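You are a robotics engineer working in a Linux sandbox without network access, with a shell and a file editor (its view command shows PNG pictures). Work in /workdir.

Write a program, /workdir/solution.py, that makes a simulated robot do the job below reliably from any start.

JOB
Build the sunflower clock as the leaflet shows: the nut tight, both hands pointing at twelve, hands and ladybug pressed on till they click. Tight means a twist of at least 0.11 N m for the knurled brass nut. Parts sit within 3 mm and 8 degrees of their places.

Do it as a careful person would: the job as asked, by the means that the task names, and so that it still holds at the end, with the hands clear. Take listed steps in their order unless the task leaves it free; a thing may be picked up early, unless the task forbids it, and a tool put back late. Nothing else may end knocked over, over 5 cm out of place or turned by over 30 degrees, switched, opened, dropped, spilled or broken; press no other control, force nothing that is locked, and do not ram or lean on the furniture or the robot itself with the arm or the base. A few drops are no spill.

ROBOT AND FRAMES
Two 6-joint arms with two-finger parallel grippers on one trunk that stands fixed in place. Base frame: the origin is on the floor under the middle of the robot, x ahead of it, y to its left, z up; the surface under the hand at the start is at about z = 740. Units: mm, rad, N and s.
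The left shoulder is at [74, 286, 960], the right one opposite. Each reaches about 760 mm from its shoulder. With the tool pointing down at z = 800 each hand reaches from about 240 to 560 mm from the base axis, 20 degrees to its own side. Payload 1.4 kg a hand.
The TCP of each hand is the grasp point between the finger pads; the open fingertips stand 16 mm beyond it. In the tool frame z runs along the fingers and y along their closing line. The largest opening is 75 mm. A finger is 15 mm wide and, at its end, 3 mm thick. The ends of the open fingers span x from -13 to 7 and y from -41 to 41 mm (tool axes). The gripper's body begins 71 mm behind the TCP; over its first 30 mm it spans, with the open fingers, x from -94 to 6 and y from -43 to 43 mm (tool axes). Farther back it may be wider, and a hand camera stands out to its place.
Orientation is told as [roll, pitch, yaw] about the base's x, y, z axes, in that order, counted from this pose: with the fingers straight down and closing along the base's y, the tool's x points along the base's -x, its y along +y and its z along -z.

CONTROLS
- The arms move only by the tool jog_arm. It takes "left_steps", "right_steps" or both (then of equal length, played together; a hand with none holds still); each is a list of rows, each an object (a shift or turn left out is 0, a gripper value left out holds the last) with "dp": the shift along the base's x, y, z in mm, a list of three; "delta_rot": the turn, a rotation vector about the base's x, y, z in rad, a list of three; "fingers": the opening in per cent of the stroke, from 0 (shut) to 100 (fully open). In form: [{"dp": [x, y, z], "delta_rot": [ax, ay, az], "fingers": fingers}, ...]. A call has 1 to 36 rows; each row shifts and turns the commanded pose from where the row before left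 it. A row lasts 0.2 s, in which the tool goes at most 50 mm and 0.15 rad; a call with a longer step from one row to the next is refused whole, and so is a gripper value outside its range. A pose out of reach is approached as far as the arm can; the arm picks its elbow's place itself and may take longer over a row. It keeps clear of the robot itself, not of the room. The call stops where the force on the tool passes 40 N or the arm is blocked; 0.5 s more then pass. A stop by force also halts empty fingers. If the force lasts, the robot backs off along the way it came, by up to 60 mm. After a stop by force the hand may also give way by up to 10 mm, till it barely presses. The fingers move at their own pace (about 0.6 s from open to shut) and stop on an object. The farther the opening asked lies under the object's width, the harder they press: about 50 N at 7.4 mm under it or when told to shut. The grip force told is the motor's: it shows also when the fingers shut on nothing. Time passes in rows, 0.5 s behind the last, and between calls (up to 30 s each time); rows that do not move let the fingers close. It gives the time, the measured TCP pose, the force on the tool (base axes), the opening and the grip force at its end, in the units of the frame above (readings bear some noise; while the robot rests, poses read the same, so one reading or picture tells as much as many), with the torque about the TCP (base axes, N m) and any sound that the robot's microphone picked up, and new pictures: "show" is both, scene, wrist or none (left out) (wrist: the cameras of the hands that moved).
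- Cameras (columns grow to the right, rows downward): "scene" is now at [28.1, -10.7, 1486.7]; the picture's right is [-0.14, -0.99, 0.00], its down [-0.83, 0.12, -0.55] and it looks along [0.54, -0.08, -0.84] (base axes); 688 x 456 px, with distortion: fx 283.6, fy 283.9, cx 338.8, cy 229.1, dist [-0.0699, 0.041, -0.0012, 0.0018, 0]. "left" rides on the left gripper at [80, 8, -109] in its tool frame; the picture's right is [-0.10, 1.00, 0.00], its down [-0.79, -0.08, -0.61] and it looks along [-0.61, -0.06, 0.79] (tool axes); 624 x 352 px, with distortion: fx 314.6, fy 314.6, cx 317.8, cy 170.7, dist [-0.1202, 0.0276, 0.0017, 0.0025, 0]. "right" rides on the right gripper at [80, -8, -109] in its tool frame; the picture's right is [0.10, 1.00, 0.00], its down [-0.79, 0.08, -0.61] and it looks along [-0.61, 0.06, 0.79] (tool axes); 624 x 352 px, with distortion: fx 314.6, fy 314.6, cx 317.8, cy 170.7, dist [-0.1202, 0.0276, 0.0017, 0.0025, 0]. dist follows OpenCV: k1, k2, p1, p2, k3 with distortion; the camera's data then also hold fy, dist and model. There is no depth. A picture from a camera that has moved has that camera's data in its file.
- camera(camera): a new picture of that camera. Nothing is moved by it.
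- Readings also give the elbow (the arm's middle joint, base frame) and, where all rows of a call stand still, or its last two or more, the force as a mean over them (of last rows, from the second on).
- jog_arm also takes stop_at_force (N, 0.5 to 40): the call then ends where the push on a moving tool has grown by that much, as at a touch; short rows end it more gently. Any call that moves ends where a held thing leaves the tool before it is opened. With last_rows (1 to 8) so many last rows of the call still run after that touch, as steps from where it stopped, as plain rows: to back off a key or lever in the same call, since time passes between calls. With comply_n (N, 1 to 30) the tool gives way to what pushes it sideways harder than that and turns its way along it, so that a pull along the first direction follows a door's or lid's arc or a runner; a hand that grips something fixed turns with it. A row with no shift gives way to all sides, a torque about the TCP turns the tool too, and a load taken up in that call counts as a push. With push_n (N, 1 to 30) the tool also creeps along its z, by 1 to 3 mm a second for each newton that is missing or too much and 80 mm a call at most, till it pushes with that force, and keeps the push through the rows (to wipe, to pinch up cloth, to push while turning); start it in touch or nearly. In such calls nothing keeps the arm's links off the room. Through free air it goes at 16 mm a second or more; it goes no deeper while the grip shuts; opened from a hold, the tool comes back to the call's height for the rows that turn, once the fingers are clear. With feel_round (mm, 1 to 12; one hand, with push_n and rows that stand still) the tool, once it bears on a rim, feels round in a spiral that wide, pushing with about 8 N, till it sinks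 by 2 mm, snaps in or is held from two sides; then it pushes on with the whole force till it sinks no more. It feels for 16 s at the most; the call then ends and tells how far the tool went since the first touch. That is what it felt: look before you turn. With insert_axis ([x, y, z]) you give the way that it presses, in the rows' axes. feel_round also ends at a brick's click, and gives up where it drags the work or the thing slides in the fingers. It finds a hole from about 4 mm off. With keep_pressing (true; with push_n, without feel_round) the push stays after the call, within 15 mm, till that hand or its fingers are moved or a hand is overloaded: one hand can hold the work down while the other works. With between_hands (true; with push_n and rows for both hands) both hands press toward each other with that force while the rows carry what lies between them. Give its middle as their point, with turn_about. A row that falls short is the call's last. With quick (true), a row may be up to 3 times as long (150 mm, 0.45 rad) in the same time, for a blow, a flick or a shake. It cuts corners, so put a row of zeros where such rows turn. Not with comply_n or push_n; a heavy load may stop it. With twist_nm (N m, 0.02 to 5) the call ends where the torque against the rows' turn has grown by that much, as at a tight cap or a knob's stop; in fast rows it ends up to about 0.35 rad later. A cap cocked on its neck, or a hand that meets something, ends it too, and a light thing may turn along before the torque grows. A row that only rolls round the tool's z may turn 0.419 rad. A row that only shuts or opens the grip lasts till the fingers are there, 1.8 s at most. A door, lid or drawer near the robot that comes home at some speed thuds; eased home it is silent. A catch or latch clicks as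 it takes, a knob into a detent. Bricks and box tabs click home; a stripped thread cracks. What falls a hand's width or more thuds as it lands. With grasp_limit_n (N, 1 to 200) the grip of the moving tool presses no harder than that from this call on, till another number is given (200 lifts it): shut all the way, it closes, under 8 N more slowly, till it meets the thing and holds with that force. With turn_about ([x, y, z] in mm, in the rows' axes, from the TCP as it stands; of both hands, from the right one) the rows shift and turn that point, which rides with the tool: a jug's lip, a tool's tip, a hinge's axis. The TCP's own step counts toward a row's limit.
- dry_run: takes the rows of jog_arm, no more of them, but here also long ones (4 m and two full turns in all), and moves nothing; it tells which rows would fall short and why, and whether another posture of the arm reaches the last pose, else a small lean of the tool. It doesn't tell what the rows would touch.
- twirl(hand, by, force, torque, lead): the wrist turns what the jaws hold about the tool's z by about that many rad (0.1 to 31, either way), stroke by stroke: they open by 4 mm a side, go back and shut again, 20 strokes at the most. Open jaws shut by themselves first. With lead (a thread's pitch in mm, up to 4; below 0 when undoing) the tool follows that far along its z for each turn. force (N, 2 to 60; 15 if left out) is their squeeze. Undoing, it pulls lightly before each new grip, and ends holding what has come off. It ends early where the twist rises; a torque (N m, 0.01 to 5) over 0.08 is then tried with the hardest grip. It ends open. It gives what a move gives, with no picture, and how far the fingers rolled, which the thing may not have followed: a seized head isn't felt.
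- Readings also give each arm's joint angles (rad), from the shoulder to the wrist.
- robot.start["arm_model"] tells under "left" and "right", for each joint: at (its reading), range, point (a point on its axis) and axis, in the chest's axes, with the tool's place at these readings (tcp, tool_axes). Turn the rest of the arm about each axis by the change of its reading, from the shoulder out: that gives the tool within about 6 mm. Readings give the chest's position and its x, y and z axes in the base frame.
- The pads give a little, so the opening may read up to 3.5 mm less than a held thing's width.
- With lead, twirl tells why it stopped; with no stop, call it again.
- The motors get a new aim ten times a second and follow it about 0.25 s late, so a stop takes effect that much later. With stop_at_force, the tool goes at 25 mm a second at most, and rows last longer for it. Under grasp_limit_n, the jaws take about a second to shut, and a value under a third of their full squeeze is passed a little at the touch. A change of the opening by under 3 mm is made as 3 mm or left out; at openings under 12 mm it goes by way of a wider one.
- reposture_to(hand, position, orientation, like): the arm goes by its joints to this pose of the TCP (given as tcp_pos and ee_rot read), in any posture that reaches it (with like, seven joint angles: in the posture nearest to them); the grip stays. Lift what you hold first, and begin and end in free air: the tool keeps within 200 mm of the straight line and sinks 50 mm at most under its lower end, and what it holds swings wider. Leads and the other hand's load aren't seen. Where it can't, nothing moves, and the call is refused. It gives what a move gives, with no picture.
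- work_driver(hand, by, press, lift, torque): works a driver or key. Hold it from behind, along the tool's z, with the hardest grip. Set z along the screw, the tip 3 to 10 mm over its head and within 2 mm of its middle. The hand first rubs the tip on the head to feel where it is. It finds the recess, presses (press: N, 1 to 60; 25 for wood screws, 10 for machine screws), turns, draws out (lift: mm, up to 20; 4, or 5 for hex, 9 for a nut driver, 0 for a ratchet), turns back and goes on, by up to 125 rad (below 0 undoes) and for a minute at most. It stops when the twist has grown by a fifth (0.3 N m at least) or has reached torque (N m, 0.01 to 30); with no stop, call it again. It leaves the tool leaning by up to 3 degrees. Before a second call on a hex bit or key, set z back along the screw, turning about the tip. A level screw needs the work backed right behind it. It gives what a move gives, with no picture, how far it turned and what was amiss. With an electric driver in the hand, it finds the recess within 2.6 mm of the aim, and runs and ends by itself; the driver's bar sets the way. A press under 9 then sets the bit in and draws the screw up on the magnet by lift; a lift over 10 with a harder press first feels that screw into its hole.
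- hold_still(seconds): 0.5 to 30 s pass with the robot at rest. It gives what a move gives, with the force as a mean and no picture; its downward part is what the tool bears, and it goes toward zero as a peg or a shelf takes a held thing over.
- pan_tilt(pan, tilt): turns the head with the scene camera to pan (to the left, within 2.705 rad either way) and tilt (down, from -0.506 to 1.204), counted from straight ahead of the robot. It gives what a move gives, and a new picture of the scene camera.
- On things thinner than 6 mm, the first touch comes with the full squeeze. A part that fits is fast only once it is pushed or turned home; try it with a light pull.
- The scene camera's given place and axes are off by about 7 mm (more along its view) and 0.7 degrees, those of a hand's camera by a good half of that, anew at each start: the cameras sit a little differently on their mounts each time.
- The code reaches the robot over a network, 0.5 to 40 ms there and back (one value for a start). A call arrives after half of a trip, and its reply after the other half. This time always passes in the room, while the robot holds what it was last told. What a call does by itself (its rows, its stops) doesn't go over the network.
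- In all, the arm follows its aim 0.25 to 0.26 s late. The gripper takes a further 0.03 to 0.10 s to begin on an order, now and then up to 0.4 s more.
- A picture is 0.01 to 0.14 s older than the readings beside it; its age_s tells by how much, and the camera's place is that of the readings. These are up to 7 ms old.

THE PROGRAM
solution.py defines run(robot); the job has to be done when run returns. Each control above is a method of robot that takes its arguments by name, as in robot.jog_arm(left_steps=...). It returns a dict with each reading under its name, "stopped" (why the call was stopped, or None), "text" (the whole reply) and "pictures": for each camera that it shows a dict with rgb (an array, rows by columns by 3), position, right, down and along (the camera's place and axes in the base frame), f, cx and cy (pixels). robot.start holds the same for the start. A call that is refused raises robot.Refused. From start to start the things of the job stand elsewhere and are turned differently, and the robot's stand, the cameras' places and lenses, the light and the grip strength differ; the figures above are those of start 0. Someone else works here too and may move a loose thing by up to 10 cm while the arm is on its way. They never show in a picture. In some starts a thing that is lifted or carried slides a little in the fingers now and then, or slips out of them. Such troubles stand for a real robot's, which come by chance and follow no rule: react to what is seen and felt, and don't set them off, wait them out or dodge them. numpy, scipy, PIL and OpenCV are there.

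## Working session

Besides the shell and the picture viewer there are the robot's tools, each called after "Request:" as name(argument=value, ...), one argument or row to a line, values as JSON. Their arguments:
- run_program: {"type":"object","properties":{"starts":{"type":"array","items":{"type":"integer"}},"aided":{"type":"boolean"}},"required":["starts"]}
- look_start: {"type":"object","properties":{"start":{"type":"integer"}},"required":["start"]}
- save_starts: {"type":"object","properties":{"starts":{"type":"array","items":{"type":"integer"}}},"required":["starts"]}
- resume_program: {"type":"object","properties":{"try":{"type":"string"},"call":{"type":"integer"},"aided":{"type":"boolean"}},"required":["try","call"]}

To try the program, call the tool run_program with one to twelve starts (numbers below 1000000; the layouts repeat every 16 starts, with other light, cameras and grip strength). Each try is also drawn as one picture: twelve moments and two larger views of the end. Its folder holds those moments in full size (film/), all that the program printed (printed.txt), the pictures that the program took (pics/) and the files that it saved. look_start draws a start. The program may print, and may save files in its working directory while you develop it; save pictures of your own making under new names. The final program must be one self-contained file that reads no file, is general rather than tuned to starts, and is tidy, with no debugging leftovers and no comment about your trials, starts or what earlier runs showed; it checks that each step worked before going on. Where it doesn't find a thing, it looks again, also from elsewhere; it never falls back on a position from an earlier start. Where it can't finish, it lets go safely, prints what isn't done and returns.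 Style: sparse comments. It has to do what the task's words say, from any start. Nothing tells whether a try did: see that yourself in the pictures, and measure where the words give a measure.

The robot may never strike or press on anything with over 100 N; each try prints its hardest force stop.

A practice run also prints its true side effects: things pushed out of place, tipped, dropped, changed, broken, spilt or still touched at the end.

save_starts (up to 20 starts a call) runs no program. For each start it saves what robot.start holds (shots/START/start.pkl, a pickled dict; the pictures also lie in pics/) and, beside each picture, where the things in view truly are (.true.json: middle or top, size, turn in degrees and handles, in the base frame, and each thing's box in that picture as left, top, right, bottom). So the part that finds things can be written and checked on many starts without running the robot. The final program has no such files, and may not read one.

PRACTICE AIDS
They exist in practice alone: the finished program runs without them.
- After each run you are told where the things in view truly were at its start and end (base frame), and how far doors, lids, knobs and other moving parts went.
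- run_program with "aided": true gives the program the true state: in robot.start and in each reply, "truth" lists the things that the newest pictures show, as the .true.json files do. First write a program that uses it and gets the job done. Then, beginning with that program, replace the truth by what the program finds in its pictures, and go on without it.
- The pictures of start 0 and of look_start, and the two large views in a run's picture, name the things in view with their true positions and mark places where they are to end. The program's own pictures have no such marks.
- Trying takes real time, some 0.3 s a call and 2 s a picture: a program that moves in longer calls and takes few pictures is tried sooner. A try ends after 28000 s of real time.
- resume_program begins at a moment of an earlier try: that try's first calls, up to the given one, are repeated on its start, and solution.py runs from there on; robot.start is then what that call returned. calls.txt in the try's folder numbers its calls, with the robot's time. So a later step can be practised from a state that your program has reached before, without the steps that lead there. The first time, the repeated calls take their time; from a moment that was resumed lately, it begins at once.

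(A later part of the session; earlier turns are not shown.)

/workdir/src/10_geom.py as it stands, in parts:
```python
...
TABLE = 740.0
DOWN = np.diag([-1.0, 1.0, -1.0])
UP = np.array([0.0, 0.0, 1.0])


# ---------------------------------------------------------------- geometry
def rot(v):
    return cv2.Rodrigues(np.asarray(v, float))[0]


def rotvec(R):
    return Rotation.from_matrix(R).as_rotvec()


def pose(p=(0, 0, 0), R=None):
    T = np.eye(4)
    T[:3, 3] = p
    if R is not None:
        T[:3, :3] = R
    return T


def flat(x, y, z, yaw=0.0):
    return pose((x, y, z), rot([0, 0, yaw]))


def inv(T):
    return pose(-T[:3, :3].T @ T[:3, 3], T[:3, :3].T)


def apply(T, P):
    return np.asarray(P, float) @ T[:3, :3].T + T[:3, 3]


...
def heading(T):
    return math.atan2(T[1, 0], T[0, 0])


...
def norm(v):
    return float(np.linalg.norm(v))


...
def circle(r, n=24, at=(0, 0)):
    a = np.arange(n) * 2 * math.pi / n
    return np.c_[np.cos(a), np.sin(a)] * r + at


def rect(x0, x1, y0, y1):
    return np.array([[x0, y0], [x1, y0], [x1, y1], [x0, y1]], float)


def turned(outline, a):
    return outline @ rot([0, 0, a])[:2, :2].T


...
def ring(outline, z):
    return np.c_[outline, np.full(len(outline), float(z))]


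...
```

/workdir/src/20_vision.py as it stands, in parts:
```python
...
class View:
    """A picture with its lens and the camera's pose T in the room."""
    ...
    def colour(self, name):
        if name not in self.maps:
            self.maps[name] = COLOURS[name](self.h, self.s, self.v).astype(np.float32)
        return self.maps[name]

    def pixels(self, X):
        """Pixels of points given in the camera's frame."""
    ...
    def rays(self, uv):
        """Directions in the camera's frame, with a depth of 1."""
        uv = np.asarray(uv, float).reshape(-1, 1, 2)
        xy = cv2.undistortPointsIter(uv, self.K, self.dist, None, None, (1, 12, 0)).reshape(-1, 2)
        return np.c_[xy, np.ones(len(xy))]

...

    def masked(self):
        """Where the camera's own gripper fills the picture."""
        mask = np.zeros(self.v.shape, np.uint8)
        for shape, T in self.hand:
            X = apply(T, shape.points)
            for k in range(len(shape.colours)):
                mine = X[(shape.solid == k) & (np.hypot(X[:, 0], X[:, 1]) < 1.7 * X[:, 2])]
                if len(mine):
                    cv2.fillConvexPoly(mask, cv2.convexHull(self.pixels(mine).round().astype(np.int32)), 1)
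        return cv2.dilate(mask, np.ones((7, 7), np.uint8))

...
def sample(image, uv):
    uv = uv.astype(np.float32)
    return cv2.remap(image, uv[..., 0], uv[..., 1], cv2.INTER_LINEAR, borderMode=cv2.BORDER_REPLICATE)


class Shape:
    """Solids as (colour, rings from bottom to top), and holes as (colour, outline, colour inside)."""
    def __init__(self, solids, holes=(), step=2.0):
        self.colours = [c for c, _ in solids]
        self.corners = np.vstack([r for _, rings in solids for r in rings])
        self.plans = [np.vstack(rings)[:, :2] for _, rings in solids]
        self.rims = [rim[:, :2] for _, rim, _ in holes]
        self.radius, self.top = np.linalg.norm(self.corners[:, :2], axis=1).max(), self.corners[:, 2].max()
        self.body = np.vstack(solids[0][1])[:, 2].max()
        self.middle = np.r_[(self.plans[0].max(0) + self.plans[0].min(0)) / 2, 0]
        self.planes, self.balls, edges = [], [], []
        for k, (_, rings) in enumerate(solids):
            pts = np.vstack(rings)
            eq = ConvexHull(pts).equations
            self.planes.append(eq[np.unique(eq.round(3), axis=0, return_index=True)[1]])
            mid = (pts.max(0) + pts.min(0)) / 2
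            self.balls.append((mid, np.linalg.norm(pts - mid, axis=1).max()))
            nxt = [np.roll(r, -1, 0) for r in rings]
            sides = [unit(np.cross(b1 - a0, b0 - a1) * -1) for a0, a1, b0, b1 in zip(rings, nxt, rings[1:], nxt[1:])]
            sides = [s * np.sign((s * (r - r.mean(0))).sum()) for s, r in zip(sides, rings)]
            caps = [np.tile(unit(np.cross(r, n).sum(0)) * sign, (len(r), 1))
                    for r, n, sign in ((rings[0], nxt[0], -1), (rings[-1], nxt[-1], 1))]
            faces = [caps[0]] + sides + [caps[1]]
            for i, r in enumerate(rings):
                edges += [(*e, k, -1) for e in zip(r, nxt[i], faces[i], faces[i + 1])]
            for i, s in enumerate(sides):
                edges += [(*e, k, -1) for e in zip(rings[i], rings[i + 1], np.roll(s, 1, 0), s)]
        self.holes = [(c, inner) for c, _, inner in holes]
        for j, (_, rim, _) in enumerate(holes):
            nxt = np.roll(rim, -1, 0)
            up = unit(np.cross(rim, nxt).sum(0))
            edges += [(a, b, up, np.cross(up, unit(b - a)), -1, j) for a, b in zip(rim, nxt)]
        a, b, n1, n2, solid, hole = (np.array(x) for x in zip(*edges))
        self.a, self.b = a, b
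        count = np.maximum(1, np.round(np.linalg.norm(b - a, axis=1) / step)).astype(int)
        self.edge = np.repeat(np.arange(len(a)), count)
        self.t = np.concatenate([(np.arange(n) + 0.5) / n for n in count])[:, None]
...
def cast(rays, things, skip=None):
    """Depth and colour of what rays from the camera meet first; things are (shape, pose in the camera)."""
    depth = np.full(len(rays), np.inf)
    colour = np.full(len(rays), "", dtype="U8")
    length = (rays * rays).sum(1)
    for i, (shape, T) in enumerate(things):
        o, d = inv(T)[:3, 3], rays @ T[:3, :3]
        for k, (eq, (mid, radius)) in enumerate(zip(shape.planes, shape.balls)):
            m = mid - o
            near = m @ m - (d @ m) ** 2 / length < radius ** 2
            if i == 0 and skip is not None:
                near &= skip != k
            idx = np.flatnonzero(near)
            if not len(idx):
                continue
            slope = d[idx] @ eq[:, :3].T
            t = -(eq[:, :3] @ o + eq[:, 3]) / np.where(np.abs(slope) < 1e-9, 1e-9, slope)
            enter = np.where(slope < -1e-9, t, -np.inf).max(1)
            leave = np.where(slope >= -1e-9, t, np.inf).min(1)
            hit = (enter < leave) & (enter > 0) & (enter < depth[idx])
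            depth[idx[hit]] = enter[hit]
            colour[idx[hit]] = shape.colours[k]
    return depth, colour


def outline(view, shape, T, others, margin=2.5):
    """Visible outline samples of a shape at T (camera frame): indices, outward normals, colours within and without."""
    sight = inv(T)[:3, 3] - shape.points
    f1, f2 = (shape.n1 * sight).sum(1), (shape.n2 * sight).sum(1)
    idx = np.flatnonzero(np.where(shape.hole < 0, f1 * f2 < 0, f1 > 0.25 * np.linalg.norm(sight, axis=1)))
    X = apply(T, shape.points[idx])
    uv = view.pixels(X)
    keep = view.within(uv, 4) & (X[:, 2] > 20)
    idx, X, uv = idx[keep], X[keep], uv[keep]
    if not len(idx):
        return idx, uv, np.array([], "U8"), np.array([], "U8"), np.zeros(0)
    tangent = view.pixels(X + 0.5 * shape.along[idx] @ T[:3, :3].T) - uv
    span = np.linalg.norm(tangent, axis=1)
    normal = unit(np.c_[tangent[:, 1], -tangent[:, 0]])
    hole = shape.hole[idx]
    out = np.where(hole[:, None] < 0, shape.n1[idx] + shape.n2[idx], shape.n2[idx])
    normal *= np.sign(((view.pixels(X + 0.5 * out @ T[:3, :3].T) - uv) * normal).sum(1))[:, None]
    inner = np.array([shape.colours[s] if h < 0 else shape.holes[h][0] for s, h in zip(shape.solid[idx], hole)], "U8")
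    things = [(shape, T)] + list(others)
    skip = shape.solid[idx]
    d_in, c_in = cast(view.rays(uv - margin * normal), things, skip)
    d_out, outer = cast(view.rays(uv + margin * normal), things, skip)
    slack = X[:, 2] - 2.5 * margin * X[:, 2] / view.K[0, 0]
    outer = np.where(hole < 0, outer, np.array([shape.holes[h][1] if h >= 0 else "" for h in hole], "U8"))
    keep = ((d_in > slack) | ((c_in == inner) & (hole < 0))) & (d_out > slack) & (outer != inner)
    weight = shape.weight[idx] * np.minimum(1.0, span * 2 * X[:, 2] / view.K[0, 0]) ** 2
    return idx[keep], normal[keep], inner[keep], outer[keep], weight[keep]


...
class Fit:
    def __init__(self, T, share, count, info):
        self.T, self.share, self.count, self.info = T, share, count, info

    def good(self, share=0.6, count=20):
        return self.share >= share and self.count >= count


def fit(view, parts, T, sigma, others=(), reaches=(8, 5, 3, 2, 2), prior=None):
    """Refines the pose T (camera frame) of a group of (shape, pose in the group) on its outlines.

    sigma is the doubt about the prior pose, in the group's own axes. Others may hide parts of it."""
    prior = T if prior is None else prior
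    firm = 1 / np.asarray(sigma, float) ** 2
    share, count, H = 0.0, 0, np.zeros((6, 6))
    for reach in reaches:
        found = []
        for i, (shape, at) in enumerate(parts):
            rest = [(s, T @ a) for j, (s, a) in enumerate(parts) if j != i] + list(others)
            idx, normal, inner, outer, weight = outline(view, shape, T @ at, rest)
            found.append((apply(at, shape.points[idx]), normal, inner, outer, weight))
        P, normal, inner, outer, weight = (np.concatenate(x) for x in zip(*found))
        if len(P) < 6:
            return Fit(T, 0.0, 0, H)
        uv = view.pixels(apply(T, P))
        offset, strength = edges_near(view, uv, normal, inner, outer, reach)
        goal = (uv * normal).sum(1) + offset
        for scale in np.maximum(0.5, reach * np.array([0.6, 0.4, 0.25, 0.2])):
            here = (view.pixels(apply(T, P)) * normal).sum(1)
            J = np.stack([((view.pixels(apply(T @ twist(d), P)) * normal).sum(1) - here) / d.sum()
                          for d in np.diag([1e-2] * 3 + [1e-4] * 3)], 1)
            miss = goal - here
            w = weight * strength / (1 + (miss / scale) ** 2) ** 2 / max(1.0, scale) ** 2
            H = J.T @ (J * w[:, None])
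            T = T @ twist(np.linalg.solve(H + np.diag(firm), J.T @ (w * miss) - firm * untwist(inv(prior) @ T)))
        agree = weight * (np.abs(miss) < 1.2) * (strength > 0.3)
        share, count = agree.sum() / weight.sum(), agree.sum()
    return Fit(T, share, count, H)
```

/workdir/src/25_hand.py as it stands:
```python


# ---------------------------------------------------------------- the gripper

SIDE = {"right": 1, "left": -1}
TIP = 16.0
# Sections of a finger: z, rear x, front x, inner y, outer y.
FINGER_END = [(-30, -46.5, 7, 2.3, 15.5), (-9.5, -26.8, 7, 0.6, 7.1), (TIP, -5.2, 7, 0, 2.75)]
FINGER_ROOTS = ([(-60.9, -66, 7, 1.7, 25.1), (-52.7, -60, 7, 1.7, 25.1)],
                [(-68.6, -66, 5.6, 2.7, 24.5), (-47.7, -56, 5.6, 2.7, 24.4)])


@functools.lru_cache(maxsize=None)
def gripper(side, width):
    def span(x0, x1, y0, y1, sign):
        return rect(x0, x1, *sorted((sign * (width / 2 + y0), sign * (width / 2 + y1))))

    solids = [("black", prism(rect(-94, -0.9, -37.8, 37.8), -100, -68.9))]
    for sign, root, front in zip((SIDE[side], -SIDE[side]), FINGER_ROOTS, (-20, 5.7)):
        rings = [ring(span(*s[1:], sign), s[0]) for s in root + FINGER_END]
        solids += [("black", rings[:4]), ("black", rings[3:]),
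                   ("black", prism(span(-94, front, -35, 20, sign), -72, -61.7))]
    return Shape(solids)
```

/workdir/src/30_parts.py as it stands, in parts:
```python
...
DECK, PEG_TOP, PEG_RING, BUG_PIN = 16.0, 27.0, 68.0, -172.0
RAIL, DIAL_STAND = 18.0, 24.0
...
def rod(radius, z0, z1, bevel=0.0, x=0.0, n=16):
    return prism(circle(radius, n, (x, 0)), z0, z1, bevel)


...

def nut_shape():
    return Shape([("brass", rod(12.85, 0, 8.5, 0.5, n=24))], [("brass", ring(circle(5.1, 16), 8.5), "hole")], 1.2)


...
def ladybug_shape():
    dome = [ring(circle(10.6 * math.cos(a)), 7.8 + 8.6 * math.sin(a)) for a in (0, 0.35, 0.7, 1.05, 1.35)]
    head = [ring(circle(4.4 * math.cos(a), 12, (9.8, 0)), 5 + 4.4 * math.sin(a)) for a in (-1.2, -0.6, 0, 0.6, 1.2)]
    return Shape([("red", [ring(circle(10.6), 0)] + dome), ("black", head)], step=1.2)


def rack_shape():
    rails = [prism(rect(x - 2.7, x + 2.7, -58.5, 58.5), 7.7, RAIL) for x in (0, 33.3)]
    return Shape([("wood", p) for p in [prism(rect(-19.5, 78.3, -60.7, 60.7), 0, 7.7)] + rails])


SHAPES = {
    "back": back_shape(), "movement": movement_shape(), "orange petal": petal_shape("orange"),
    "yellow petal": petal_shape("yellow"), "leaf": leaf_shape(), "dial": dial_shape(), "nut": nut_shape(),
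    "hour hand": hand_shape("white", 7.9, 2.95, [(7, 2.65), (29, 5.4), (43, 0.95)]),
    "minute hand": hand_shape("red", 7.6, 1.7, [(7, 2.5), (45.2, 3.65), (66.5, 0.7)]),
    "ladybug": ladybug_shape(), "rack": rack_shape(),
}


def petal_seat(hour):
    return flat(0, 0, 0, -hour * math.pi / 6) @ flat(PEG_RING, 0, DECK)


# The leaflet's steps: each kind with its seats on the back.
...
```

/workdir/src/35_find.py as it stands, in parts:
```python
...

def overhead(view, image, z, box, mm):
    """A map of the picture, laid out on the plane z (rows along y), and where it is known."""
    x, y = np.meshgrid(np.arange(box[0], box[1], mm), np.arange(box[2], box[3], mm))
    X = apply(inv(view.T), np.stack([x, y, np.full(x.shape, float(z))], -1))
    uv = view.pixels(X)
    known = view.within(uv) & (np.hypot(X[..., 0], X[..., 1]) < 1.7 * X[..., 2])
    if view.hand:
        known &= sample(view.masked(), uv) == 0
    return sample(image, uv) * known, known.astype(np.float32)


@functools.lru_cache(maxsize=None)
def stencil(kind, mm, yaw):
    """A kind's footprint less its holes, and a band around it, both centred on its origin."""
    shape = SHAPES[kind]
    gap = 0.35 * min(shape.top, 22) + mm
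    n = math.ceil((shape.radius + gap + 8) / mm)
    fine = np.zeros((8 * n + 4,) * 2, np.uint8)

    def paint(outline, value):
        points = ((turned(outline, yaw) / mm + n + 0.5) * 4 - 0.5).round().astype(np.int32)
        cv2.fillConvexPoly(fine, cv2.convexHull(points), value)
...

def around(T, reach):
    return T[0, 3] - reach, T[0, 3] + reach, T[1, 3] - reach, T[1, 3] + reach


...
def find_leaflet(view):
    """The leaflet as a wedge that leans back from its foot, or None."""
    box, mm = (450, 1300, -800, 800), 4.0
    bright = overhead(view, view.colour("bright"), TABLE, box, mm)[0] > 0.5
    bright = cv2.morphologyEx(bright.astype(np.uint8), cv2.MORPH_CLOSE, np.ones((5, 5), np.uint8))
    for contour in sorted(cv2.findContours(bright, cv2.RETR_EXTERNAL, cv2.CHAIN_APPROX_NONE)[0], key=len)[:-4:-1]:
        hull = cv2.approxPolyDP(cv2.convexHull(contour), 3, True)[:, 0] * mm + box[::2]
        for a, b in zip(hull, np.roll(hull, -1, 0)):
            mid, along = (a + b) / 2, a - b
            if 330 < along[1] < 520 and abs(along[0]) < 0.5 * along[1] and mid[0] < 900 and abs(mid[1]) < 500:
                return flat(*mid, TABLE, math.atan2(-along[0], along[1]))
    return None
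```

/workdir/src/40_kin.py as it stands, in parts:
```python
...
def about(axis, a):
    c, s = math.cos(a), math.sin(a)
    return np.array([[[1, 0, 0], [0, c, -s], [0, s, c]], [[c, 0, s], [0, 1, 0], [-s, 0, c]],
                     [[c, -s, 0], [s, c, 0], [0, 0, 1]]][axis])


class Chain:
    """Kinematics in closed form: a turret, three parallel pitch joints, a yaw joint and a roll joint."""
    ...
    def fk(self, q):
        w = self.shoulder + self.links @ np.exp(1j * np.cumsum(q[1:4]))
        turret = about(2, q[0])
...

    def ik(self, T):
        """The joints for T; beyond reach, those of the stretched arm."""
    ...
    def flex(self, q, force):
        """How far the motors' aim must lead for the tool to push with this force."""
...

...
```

View /workdir/view/s.png

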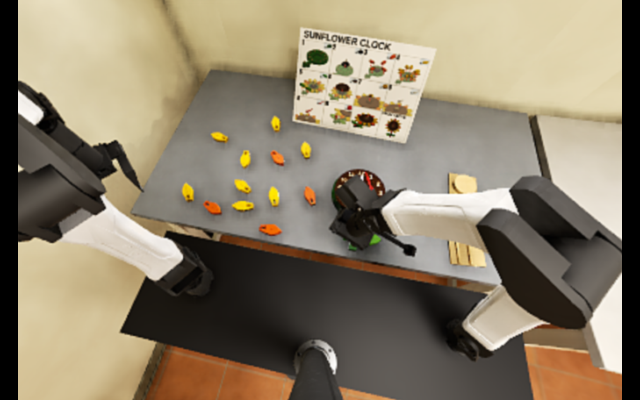

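```bash
cd /workdir && python - <<'E'
p='src/20_vision.py';s=open(p).read()
s=s.replace('''        self.plans = [np.vstack(rings)[:, :2] for _, rings in solids]
        self.rims = [rim[:, :2] for _, rim, _ in holes]
        self.radius, self.top = np.linalg.norm(self.corners[:, :2], axis=1).max(), self.corners[:, 2].max()
        self.body = np.vstack(solids[0][1])[:, 2].max()
        self.middle = np.r_[(self.plans[0].max(0) + self.plans[0].min(0)) / 2, 0]
''','''        self.blocks = [np.vstack(rings) for _, rings in solids]
        self.rims = [rim for _, rim, _ in holes]
        self.radius, self.top = np.linalg.norm(self.corners[:, :2], axis=1).max(), self.corners[:, 2].max()
        self.middle = (self.blocks[0].max(0) + self.blocks[0].min(0)) / 2
        self.bound = np.linalg.norm(self.corners - self.middle, axis=1).max()
''')
s=s.replace('''        self.holes = [(c, inner) for c, _, inner in holes]
''','''        self.walls, self.starts = np.vstack(self.planes), np.cumsum([0] + [len(p) for p in self.planes[:-1]])
        self.holes = [(c, inner) for c, _, inner in holes]
''')
s=s.replace('''    for i, (shape, T) in enumerate(things):
        o, d = inv(T)[:3, 3], rays @ T[:3, :3]
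''','''    for i, (shape, T) in enumerate(things):
        m = apply(T, shape.middle)
        if (m @ m - (rays @ m) ** 2 / length).min() > shape.bound ** 2:
            continue
        o, d = inv(T)[:3, 3], rays @ T[:3, :3]
''')
s=s.replace('''    d_in, c_in = cast(view.rays(uv - margin * normal), things, skip)
    d_out, outer = cast(view.rays(uv + margin * normal), things, skip)
''','''    depth, colour = cast(view.rays(np.r_[uv - margin * normal, uv + margin * normal]), things, np.r_[skip, skip])
    (d_in, d_out), (c_in, outer) = np.split(depth, 2), np.split(colour, 2)
''')
s=s.replace('''    share, count, H = 0.0, 0, np.zeros((6, 6))
    for reach in reaches:
        found = []
        for i, (shape, at) in enumerate(parts):
            rest = [(s, T @ a) for j, (s, a) in enumerate(parts) if j != i] + list(others)
            idx, normal, inner, outer, weight = outline(view, shape, T @ at, rest)
            found.append((apply(at, shape.points[idx]), normal, inner, outer, weight))
        P, normal, inner, outer, weight = (np.concatenate(x) for x in zip(*found))
        if len(P) < 6:
            return Fit(T, 0.0, 0, H)
''','''    share, count, P, drawn = 0.0, 0, None, None
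    for reach in reaches:
        if P is None or np.abs(view.pixels(apply(T, P)) - drawn).mean() > 1.0:
            found = []
            for i, (shape, at) in enumerate(parts):
                rest = [(s, T @ a) for j, (s, a) in enumerate(parts) if j != i] + list(others)
                idx, normal, inner, outer, weight = outline(view, shape, T @ at, rest)
                found.append((apply(at, shape.points[idx]), normal, inner, outer, weight))
            P, normal, inner, outer, weight = (np.concatenate(x) for x in zip(*found))
            if len(P) < 6:
                return Fit(T, 0.0, 0)
            drawn = view.pixels(apply(T, P))
''')
s=s.replace("    return Fit(T, share, count, H)","    return Fit(T, share, count)")
s=s.replace('''    def __init__(self, T, share, count, info):
        self.T, self.share, self.count, self.info = T, share, count, info''','''    def __init__(self, T, share, count):
        self.T, self.share, self.count = T, share, count''')
s+='''

def refine(view, parts, T, sigma, others=(), reaches=(8, 5, 3, 2, 2)):
    """As fit, with all poses in the room and the camera's own gripper in the way."""
    eye = inv(view.T)
    found = fit(view, parts, eye @ T, sigma, view.hand + [(s, eye @ U) for s, U in others], reaches)
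    found.T = view.T @ found.T
    return found


def gap(points, things):
    """The least distance of points from things, given as (shape, pose); at most 30."""
    least = 30.0
    for shape, T in things:
        P = (points - T[:3, 3]) @ T[:3, :3]
        P = P[(np.hypot(P[:, 0], P[:, 1]) < shape.radius + least) & (P[:, 2] < shape.top + least)]
        if len(P):
            out = P @ shape.walls[:, :3].T + shape.walls[:, 3]
            least = min(least, np.maximum.reduceat(out, shape.starts, axis=1).min())
    return least
'''
s=s.replace("reaches=(8, 5, 3, 2, 2), prior=None):","reaches=(8, 5, 3, 2, 2)):").replace("    prior = T if prior is None else prior\n    firm = 1 /","    prior = T\n    firm = 1 /")
open(p,'w').write(s)

p='src/10_geom.py';s=open(p).read()
s=s.replace('''UP = np.array([0.0, 0.0, 1.0])
''','''UP = np.array([0.0, 0.0, 1.0])
HERE = np.eye(4)
''')
s=s.replace('''def inv(T):''','''def raised(T, h):
    return pose(T[:3, 3] + UP * h, T[:3, :3])


def levelled(T, z):
    return flat(T[0, 3], T[1, 3], z, heading(T))


def inv(T):''')
open(p,'w').write(s)

p='src/25_hand.py';s=open(p).read()
s+='''

@functools.lru_cache(maxsize=None)
def gripper_points(side, width):
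    """Points on the gripper and its camera, dense on the fingers' ends."""
    P = gripper(side, width).points
    box = np.array(list(itertools.product((-21, 0, 21), (-21, 0, 21), (-23, 0))))
    camera = box @ rot([0, -0.657, 0]).T + [80, -8 * SIDE[side], -109]
    return np.vstack([P[P[:, 2] > -25][::2], P[P[:, 2] <= -25][::9], camera])
'''
open(p,'w').write(s)

p='src/30_parts.py';s=open(p).read()
s=s.replace('''def nut_shape():
    return Shape([("brass", rod(12.85, 0, 8.5, 0.5, n=24))], [("brass", ring(circle(5.1, 16), 8.5), "hole")], 1.2)
''','''def nut_shape(foot):
    return Shape([("brass", rod(12.85, foot, 8.5, 0.5, n=24))], [("brass", ring(circle(5.1, 16), 8.5), "hole")], 1.2)
''')
s=s.replace('"nut": nut_shape(),','"nut": nut_shape(0),')
s=s.replace('''    "ladybug": ladybug_shape(), "rack": rack_shape(),
}
''','''    "ladybug": ladybug_shape(), "rack": rack_shape(),
}
# On the dial the nut's side mirrors the brown, and only its top shows.
NUT_TOP = nut_shape(7.7)
STAND = Shape([("wood", rod(58, 0, DIAL_STAND))])
LEAFLET = Shape([("white", [ring(rect(0, 220, -215, 215), 0), ring(rect(110, 115, -215, 215), 280)])], step=100)
ON_RACK = {"nut": flat(0, -44, RAIL), "hour hand": flat(0, 0, RAIL), "minute hand": flat(0, 42, RAIL)}
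''')
s+='''
# Heights at which a part that is off its mark comes to stand on its way down.
LEDGES = {
    "movement": [DECK], "orange petal": [PEG_TOP], "yellow petal": [PEG_TOP], "leaf": [PEG_TOP],
    "dial": [72.6, 64.4, 54.9, 37], "nut": [72.6, 64.4], "hour hand": [72.6, 64.4], "minute hand": [72.6],
    "ladybug": [23.5],
}
SNAPS = ("hour hand", "minute hand", "ladybug")

ENDS = (0, math.pi)
ANY = tuple(k * math.pi / 6 for k in range(12))
ALONG = tuple(a + b for a in ENDS for b in (0, 0.55, -0.55))
# Where the fingertips go (along x, and above the underside), the width there, and the headings to take it by.
HOLDS = {
    "movement": (0, 10.5, 56.4, ANY[::3]), "orange petal": (25, 2.5, 33, ENDS), "yellow petal": (25, 2.5, 33, ENDS),
    "leaf": (26, 2.5, 36, ENDS), "dial": (0, 7, 41.5, ANY), "nut": (0, 2.5, 25.7, ANY),
    "hour hand": (0, 2, 15.8, ALONG), "minute hand": (0, 2, 15.5, ALONG), "ladybug": (0, 1.5, 21, ALONG),
}
'''
open(p,'w').write(s)

p='src/35_find.py';s=open(p).read()
a=s.index('@functools.lru_cache(maxsize=None)\ndef stencil');b=s.index('def around(')
s=s[:a]+'''def stencil(parts, mm, yaw):
    """Weights for each colour that a group shows from above, and for a band around it; its origin is in the middle."""
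    blocks = [(c, apply(T, b)) for s, T in parts for c, b in zip(s.colours, s.blocks)]
    blocks += [("hole", apply(T, rim) + UP * 0.1) for s, T in parts for rim in s.rims]
    skirt = 0.35 * min(parts[0][0].top, 22) + mm
    n = math.ceil((max(np.linalg.norm(b[:, :2], axis=1).max() for _, b in blocks) + skirt + 8) / mm)
    names = sorted({c for c, _ in blocks})
    fine = np.zeros((6 * n + 3,) * 2, np.uint8)
    for c, b in sorted(blocks, key=lambda block: block[1][:, 2].max()):
        points = ((turned(b[:, :2], yaw) / mm + n) * 3 + 1).round().astype(np.int32)
        cv2.fillConvexPoly(fine, cv2.convexHull(points), names.index(c) + 1)
    away = cv2.distanceTransform((fine == 0).astype(np.uint8), cv2.DIST_L2, 3) * mm / 3

    def coarse(mask):
        return cv2.resize(mask.astype(np.float32), (2 * n + 1,) * 2, interpolation=cv2.INTER_AREA)

    masks = {c: coarse(fine == k + 1) for k, c in enumerate(names) if c != "hole"}
    masks = {c: m for c, m in masks.items() if m.sum() > 0.03 * (fine > 0).sum() / 9}
    area, band_ = sum(m.sum() for m in masks.values()), coarse((away > skirt) & (away < skirt + 7))
    return {c: m / area for c, m in masks.items()}, band_ / band_.sum()


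def spot(view, parts, z, box, most=1, bare=True, least=0.55):
    """Rough poses of a group that lies at the height z within box, with bare table around it or not."""
    main = parts[0][0]
    size = max(norm(T[:2, 3]) + s.radius for s, T in parts)
    mm = 4.0 if size > 70 else 2.5 if size > 30 else 1.5
    wide = np.array(box) + np.array([-1, 1, -1, 1]) * (size + 20)
    uv, known = overhead(view, z + 1.2 * main.middle[2], wide, mm)

    @functools.lru_cache(maxsize=None)
    def layer(colour):
        return np.where(known, sample(view.colour({"white": "bright"}.get(colour, colour)), uv), np.float32(0.4))

    rest = layer("table") if bare else 1 - layer(main.colours[0])
    count = 1 if main in (SHAPES["dial"], SHAPES["nut"]) else 72 if size > 150 else 24 if size > 30 else 12
    best, which = np.zeros_like(rest), np.zeros_like(rest)
    for yaw in np.arange(count) * 2 * math.pi / count:
        inside, outside = stencil(parts, mm, yaw)
        score = sum(cv2.filter2D(layer(c), -1, m) for c, m in inside.items()) * cv2.filter2D(rest, -1, outside)
        which[score > best] = yaw
        best = np.maximum(best, score)
    found = []
    while len(found) < most and best.max() > least:
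        row, col = np.unravel_index(best.argmax(), best.shape)
        T = flat(wide[0] + col * mm, wide[2] + row * mm, z, which[row, col])
        cv2.circle(best, (int(col), int(row)), int(0.4 * main.radius / mm), 0, -1)
        apart = all(norm(apply(T, main.middle) - apply(U, main.middle)) > 0.55 * main.radius for U in found)
        if apart and box[0] <= T[0, 3] <= box[1] and box[2] <= T[1, 3] <= box[3]:
            found.append(T)
    return found


'''+s[b:]
s=s.replace('''def overhead(view, image, z, box, mm):
    """A map of the picture, laid out on the plane z (rows along y), and where it is known."""''','''def overhead(view, z, box, mm):
    """The pixels of a grid on the plane z (rows along y), and which of them show it."""''')
s=s.replace("    return sample(image, uv) * known, known.astype(np.float32)","    return uv, known")
s=s.replace('''    bright = overhead(view, view.colour("bright"), TABLE, box, mm)[0] > 0.5
''','''    uv, known = overhead(view, TABLE, box, mm)
    bright = known & (sample(view.colour("bright"), uv) > 0.5)
''')
s=s.replace("view.masked()","view.masked")
open(p,'w').write(s)
p='src/20_vision.py';s=open(p).read()
s=s.replace("    def masked(self):","    @functools.cached_property\n    def masked(self):")
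open(p,'w').write(s)
E
cat > src/45_arm.py <<'E'


LEVER = np.array([420.0, 420.0, 300.0, 240.0, 170.0, 60.0])
WRIST = np.array([0, 0, 0, 1, 1, 1])


class Trouble(Exception):
    """A step went wrong and has to be begun anew."""


def tool_pose(reply, side):
    return pose(reply[side + "_tcp_pos"], Rotation.from_euler("xyz", reply[side + "_ee_rot"]).as_matrix() @ DOWN)


def stance(p, yaw, pitch=0.0):
    return pose(p, about(2, yaw) @ about(1, pitch) @ DOWN)


class Arm:
    """Poses are true ones; q is what the motors read, and lead how far their aim runs ahead of that."""

    def __init__(self, robot, side):
        self.robot, self.side = robot, side
        self.chain = Chain(robot.start["arm_model"][side], np.array(robot.start["chest position"]))
        self.offset, self.lead, self.way = np.zeros(6), np.zeros(6), np.zeros(6)
        self.friction = np.array([4.0, 13.0, 5.0, 3.5, 4.0, 4.0]) * 1e-3
        self.play, self.lag, self.pushing, self.heard = 0.003, 0.0, 0.0, ""
        self.parked = self.calibrated = False
        self.q = self.chain.ik(tool_pose(robot.start, side))
        self.take(robot.start)
        self.mount = self.find_mount(robot.start["pictures"][side])

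    def find_mount(self, pic):
        view = View(pic)
        given = inv(view.T) @ tool_pose(self.reply, self.side)
        hand = [(gripper(self.side, round(self.width, 1)), HERE)]
        found = fit(view, hand, given, [6, 4, 6, 0.005, 0.005, 0.005], reaches=(30, 25, 15, 10, 8, 5, 3, 2))
        return inv(found.T if found.good(0.4, 60) else given)

    def take(self, reply):
        q = self.chain.ik(tool_pose(reply, self.side))
        self.lag = float(np.clip(self.lag + (q[0] - self.q[0]) / self.play, -1, 1))
        self.reply, self.q, self.width = reply, q, reply[self.side + "_width"]
        self.heard += str(reply.get("heard", ""))

    @property
    def joints(self):
        return self.q + self.offset - np.eye(6)[0] * self.play * self.lag

    @property
    def T(self):
        return self.chain.fk(self.joints)

    def bearing(self, p):
        return math.atan2(p[1] - self.chain.base[1], p[0] - self.chain.base[0])

    def points(self, opening):
        return gripper_points(self.side, float(min(75, math.ceil(opening))))

    def slack(self, T, opening=40):
        """How freely the arm takes the pose T; below zero it can't, or meets the plate that it stands on."""
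        q = self.chain.ik(T) - self.offset
        slack = self.chain.slack(q)
        if slack > 0 and T[0, 3] < 345:
            P = np.vstack([apply(U, self.points(opening)) for U in (T, self.chain.fk(q))])
            if ((P[:, 0] < 168) & (P[:, 2] < 854) & (np.abs(P[:, 1]) < 490)).any():
                return -1.0
        return slack

    def view(self):
        view = View(self.reply["pictures"][self.side], self.T @ self.mount)
        view.hand = [(gripper(self.side, round(self.width, 1)), inv(self.mount))]
        return view

    def jog(self, rows, show=False, **options):
        self.parked = False
        self.take(self.robot.jog_arm(**{self.side + "_steps": rows}, show="wrist" if show else "none", **options))
        why = self.reply["stopped"] or next((key for key in self.reply if "out of reach" in key), None)
        if why:
            self.lead, self.way, self.pushing = np.zeros(6), np.zeros(6), 0.0
        return why

    def grip(self, opening, show=False):
        self.jog([{"fingers": min(100.0, opening / 0.75)}] + [{}] * show, show)

    def follow(self, path, opening=None, show=False, free=True, push=0.0, **options):
        """Runs through true joint angles, a row each, leading every joint by its friction and the push down.

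        Gives why it was stopped; in free air a stop is trouble."""
        q0, way0 = self.q, self.way
        steps = np.diff(np.vstack([self.joints, path]), axis=0)
        aim = self.chain.fk(q0 + self.lead)
        rows, way, lag, pushes = [], np.zeros(6), self.lag, np.broadcast_to(push, len(path))
        total = np.abs(steps.sum(0)) * LEVER
        for k, goal in enumerate(path):
            ahead = steps[k:k + 3].sum(0)
            way = np.where((np.abs(ahead) * LEVER > 0.3) | ((way == 0) & (total > 0.15)), np.sign(ahead), way)
            lag = way[0] or lag
            wanted = goal - self.offset + np.eye(6)[0] * self.play * lag
            lead = way * self.friction + (self.chain.flex(goal, -UP * pushes[k]) if pushes[k] else 0)
            T = self.chain.fk(np.clip(wanted + lead, self.chain.low, self.chain.high))
            n = math.ceil(max(norm(T[:3, 3] - aim[:3, 3]) / 49, norm(rotvec(T[:3, :3] @ aim[:3, :3].T)) / 0.148, 1))
            for left in range(n, 0, -1):
                dp = ((T[:3, 3] - aim[:3, 3]) / left).round(1)
                turn = (rotvec(T[:3, :3] @ aim[:3, :3].T) / left).round(4)
                aim = pose(aim[:3, 3] + dp, rot(turn) @ aim[:3, :3])
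                rows.append({"dp": dp.tolist(), "delta_rot": turn.tolist()})
        if opening is not None:
            rows[0]["fingers"] = min(100.0, opening / 0.75)
        rows += [{}] * show
        for k in range(0, len(rows), 36):
            why = self.jog(rows[k:k + 36], show and k + 36 >= len(rows), **options)
            if why and free:
                raise Trouble("the %s arm was stopped: %s" % (self.side, why))
            if why:
                return why
        self.lead = self.chain.ik(aim) - self.q
        moved = (self.q - q0) * way > 0.002
        if free and not self.pushing:
            clear = moved & (way * way0 < 0) & ((self.q - q0) * way > 2 * self.friction)
            self.friction += 0.15 * clear * np.clip((wanted - self.q) * way, -0.01, 0.01)
            self.friction = np.clip(self.friction, 0.001, 0.06)
        if free:
            most = 1.5 * self.friction + 0.003
            self.lead = np.where(moved, way * self.friction, np.clip(self.lead, -most, most))
        self.way, self.pushing = np.where(moved, way, 0), pushes[-1]
        return None

    def straight(self, A, B, step=25.0):
        shift, turn = B[:3, 3] - A[:3, 3], rotvec(B[:3, :3] @ A[:3, :3].T)
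        n = math.ceil(max(norm(shift) / step, norm(turn) / 0.1))
        return [self.chain.ik(pose(A[:3, 3] + shift * s, rot(turn * s) @ A[:3, :3])) for s in np.arange(1, n + 1) / max(n, 1)]

    def arc(self, A, B):
        """From A to B by way of the joints, without sinking under the straight line."""
        a, b = self.chain.ik(A), self.chain.ik(B)
        n = math.ceil(max(np.abs(b - a).max() / 0.135, abs(b[0] - a[0] - b[5] + a[5]) / 0.135,
                          (np.abs(b - a) * LEVER)[[0, 2]].max() / 42, norm(B[:3, 3] - A[:3, 3]) / 42, 1))
        path = []
        for s in np.arange(1, n + 1) / n:
            q = a + (b - a) * s
            P = self.chain.fk(q)
            P[2, 3] = A[2, 3] + (B[2, 3] - A[2, 3]) * s
            level = self.chain.ik(P)
            path.append(level if self.chain.slack(level - self.offset) > 0 else q)
        return path

    def glide(self, path, **options):
        """Follows a path and eases into its end."""
        path = [self.joints] + path
        return self.follow(path[1:-1] + [0.3 * path[max(-2, -len(path))] + 0.7 * path[-1], path[-1]], **options)

    def line(self, T, step=25.0, **options):
        return self.glide(self.straight(self.T, T, step), **options)

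    def trimmed(self, H, goal):
        """Joints that bring what is held at H to the goal's place and heading, with the turret and elbow at rest."""
        def miss(q):
            E = inv(goal) @ self.chain.fk(q) @ H
            return np.r_[E[:3, 3], heading(E)]

        q, moves = self.joints, np.eye(6)[[1, 3, 4, 5]]
        for _ in range(3):
            J = np.array([miss(q + 1e-4 * d) - miss(q) for d in moves]).T / 1e-4
            q = q - np.linalg.solve(J, miss(q)) @ moves
        return q

    def set_wrist(self, q, within):
        for _ in range(3):
            error = (q - self.joints) * WRIST
            if np.abs(error * LEVER).max() < within:
                return
            error *= np.abs(error * LEVER) > within / 2
            self.follow([self.joints + error * 0.7, self.joints + error])

    def bear(self, T, force, rows=4, **options):
        """Stays at the pose T, in touch, and changes the push down."""
        pushes = np.r_[np.linspace(self.pushing, force, rows + 1)[1:], force]
        return self.follow([self.chain.ik(T)] * len(pushes), free=False, push=pushes, **options)
E
python dev/t17.py 2>&1 | tail -3
```

```text
    size = max(norm(T[:2, 3]) + s.radius for s, T in parts)
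                                             ^^^^
ValueError: not enough values to unpack (expected 2, got 1)
```

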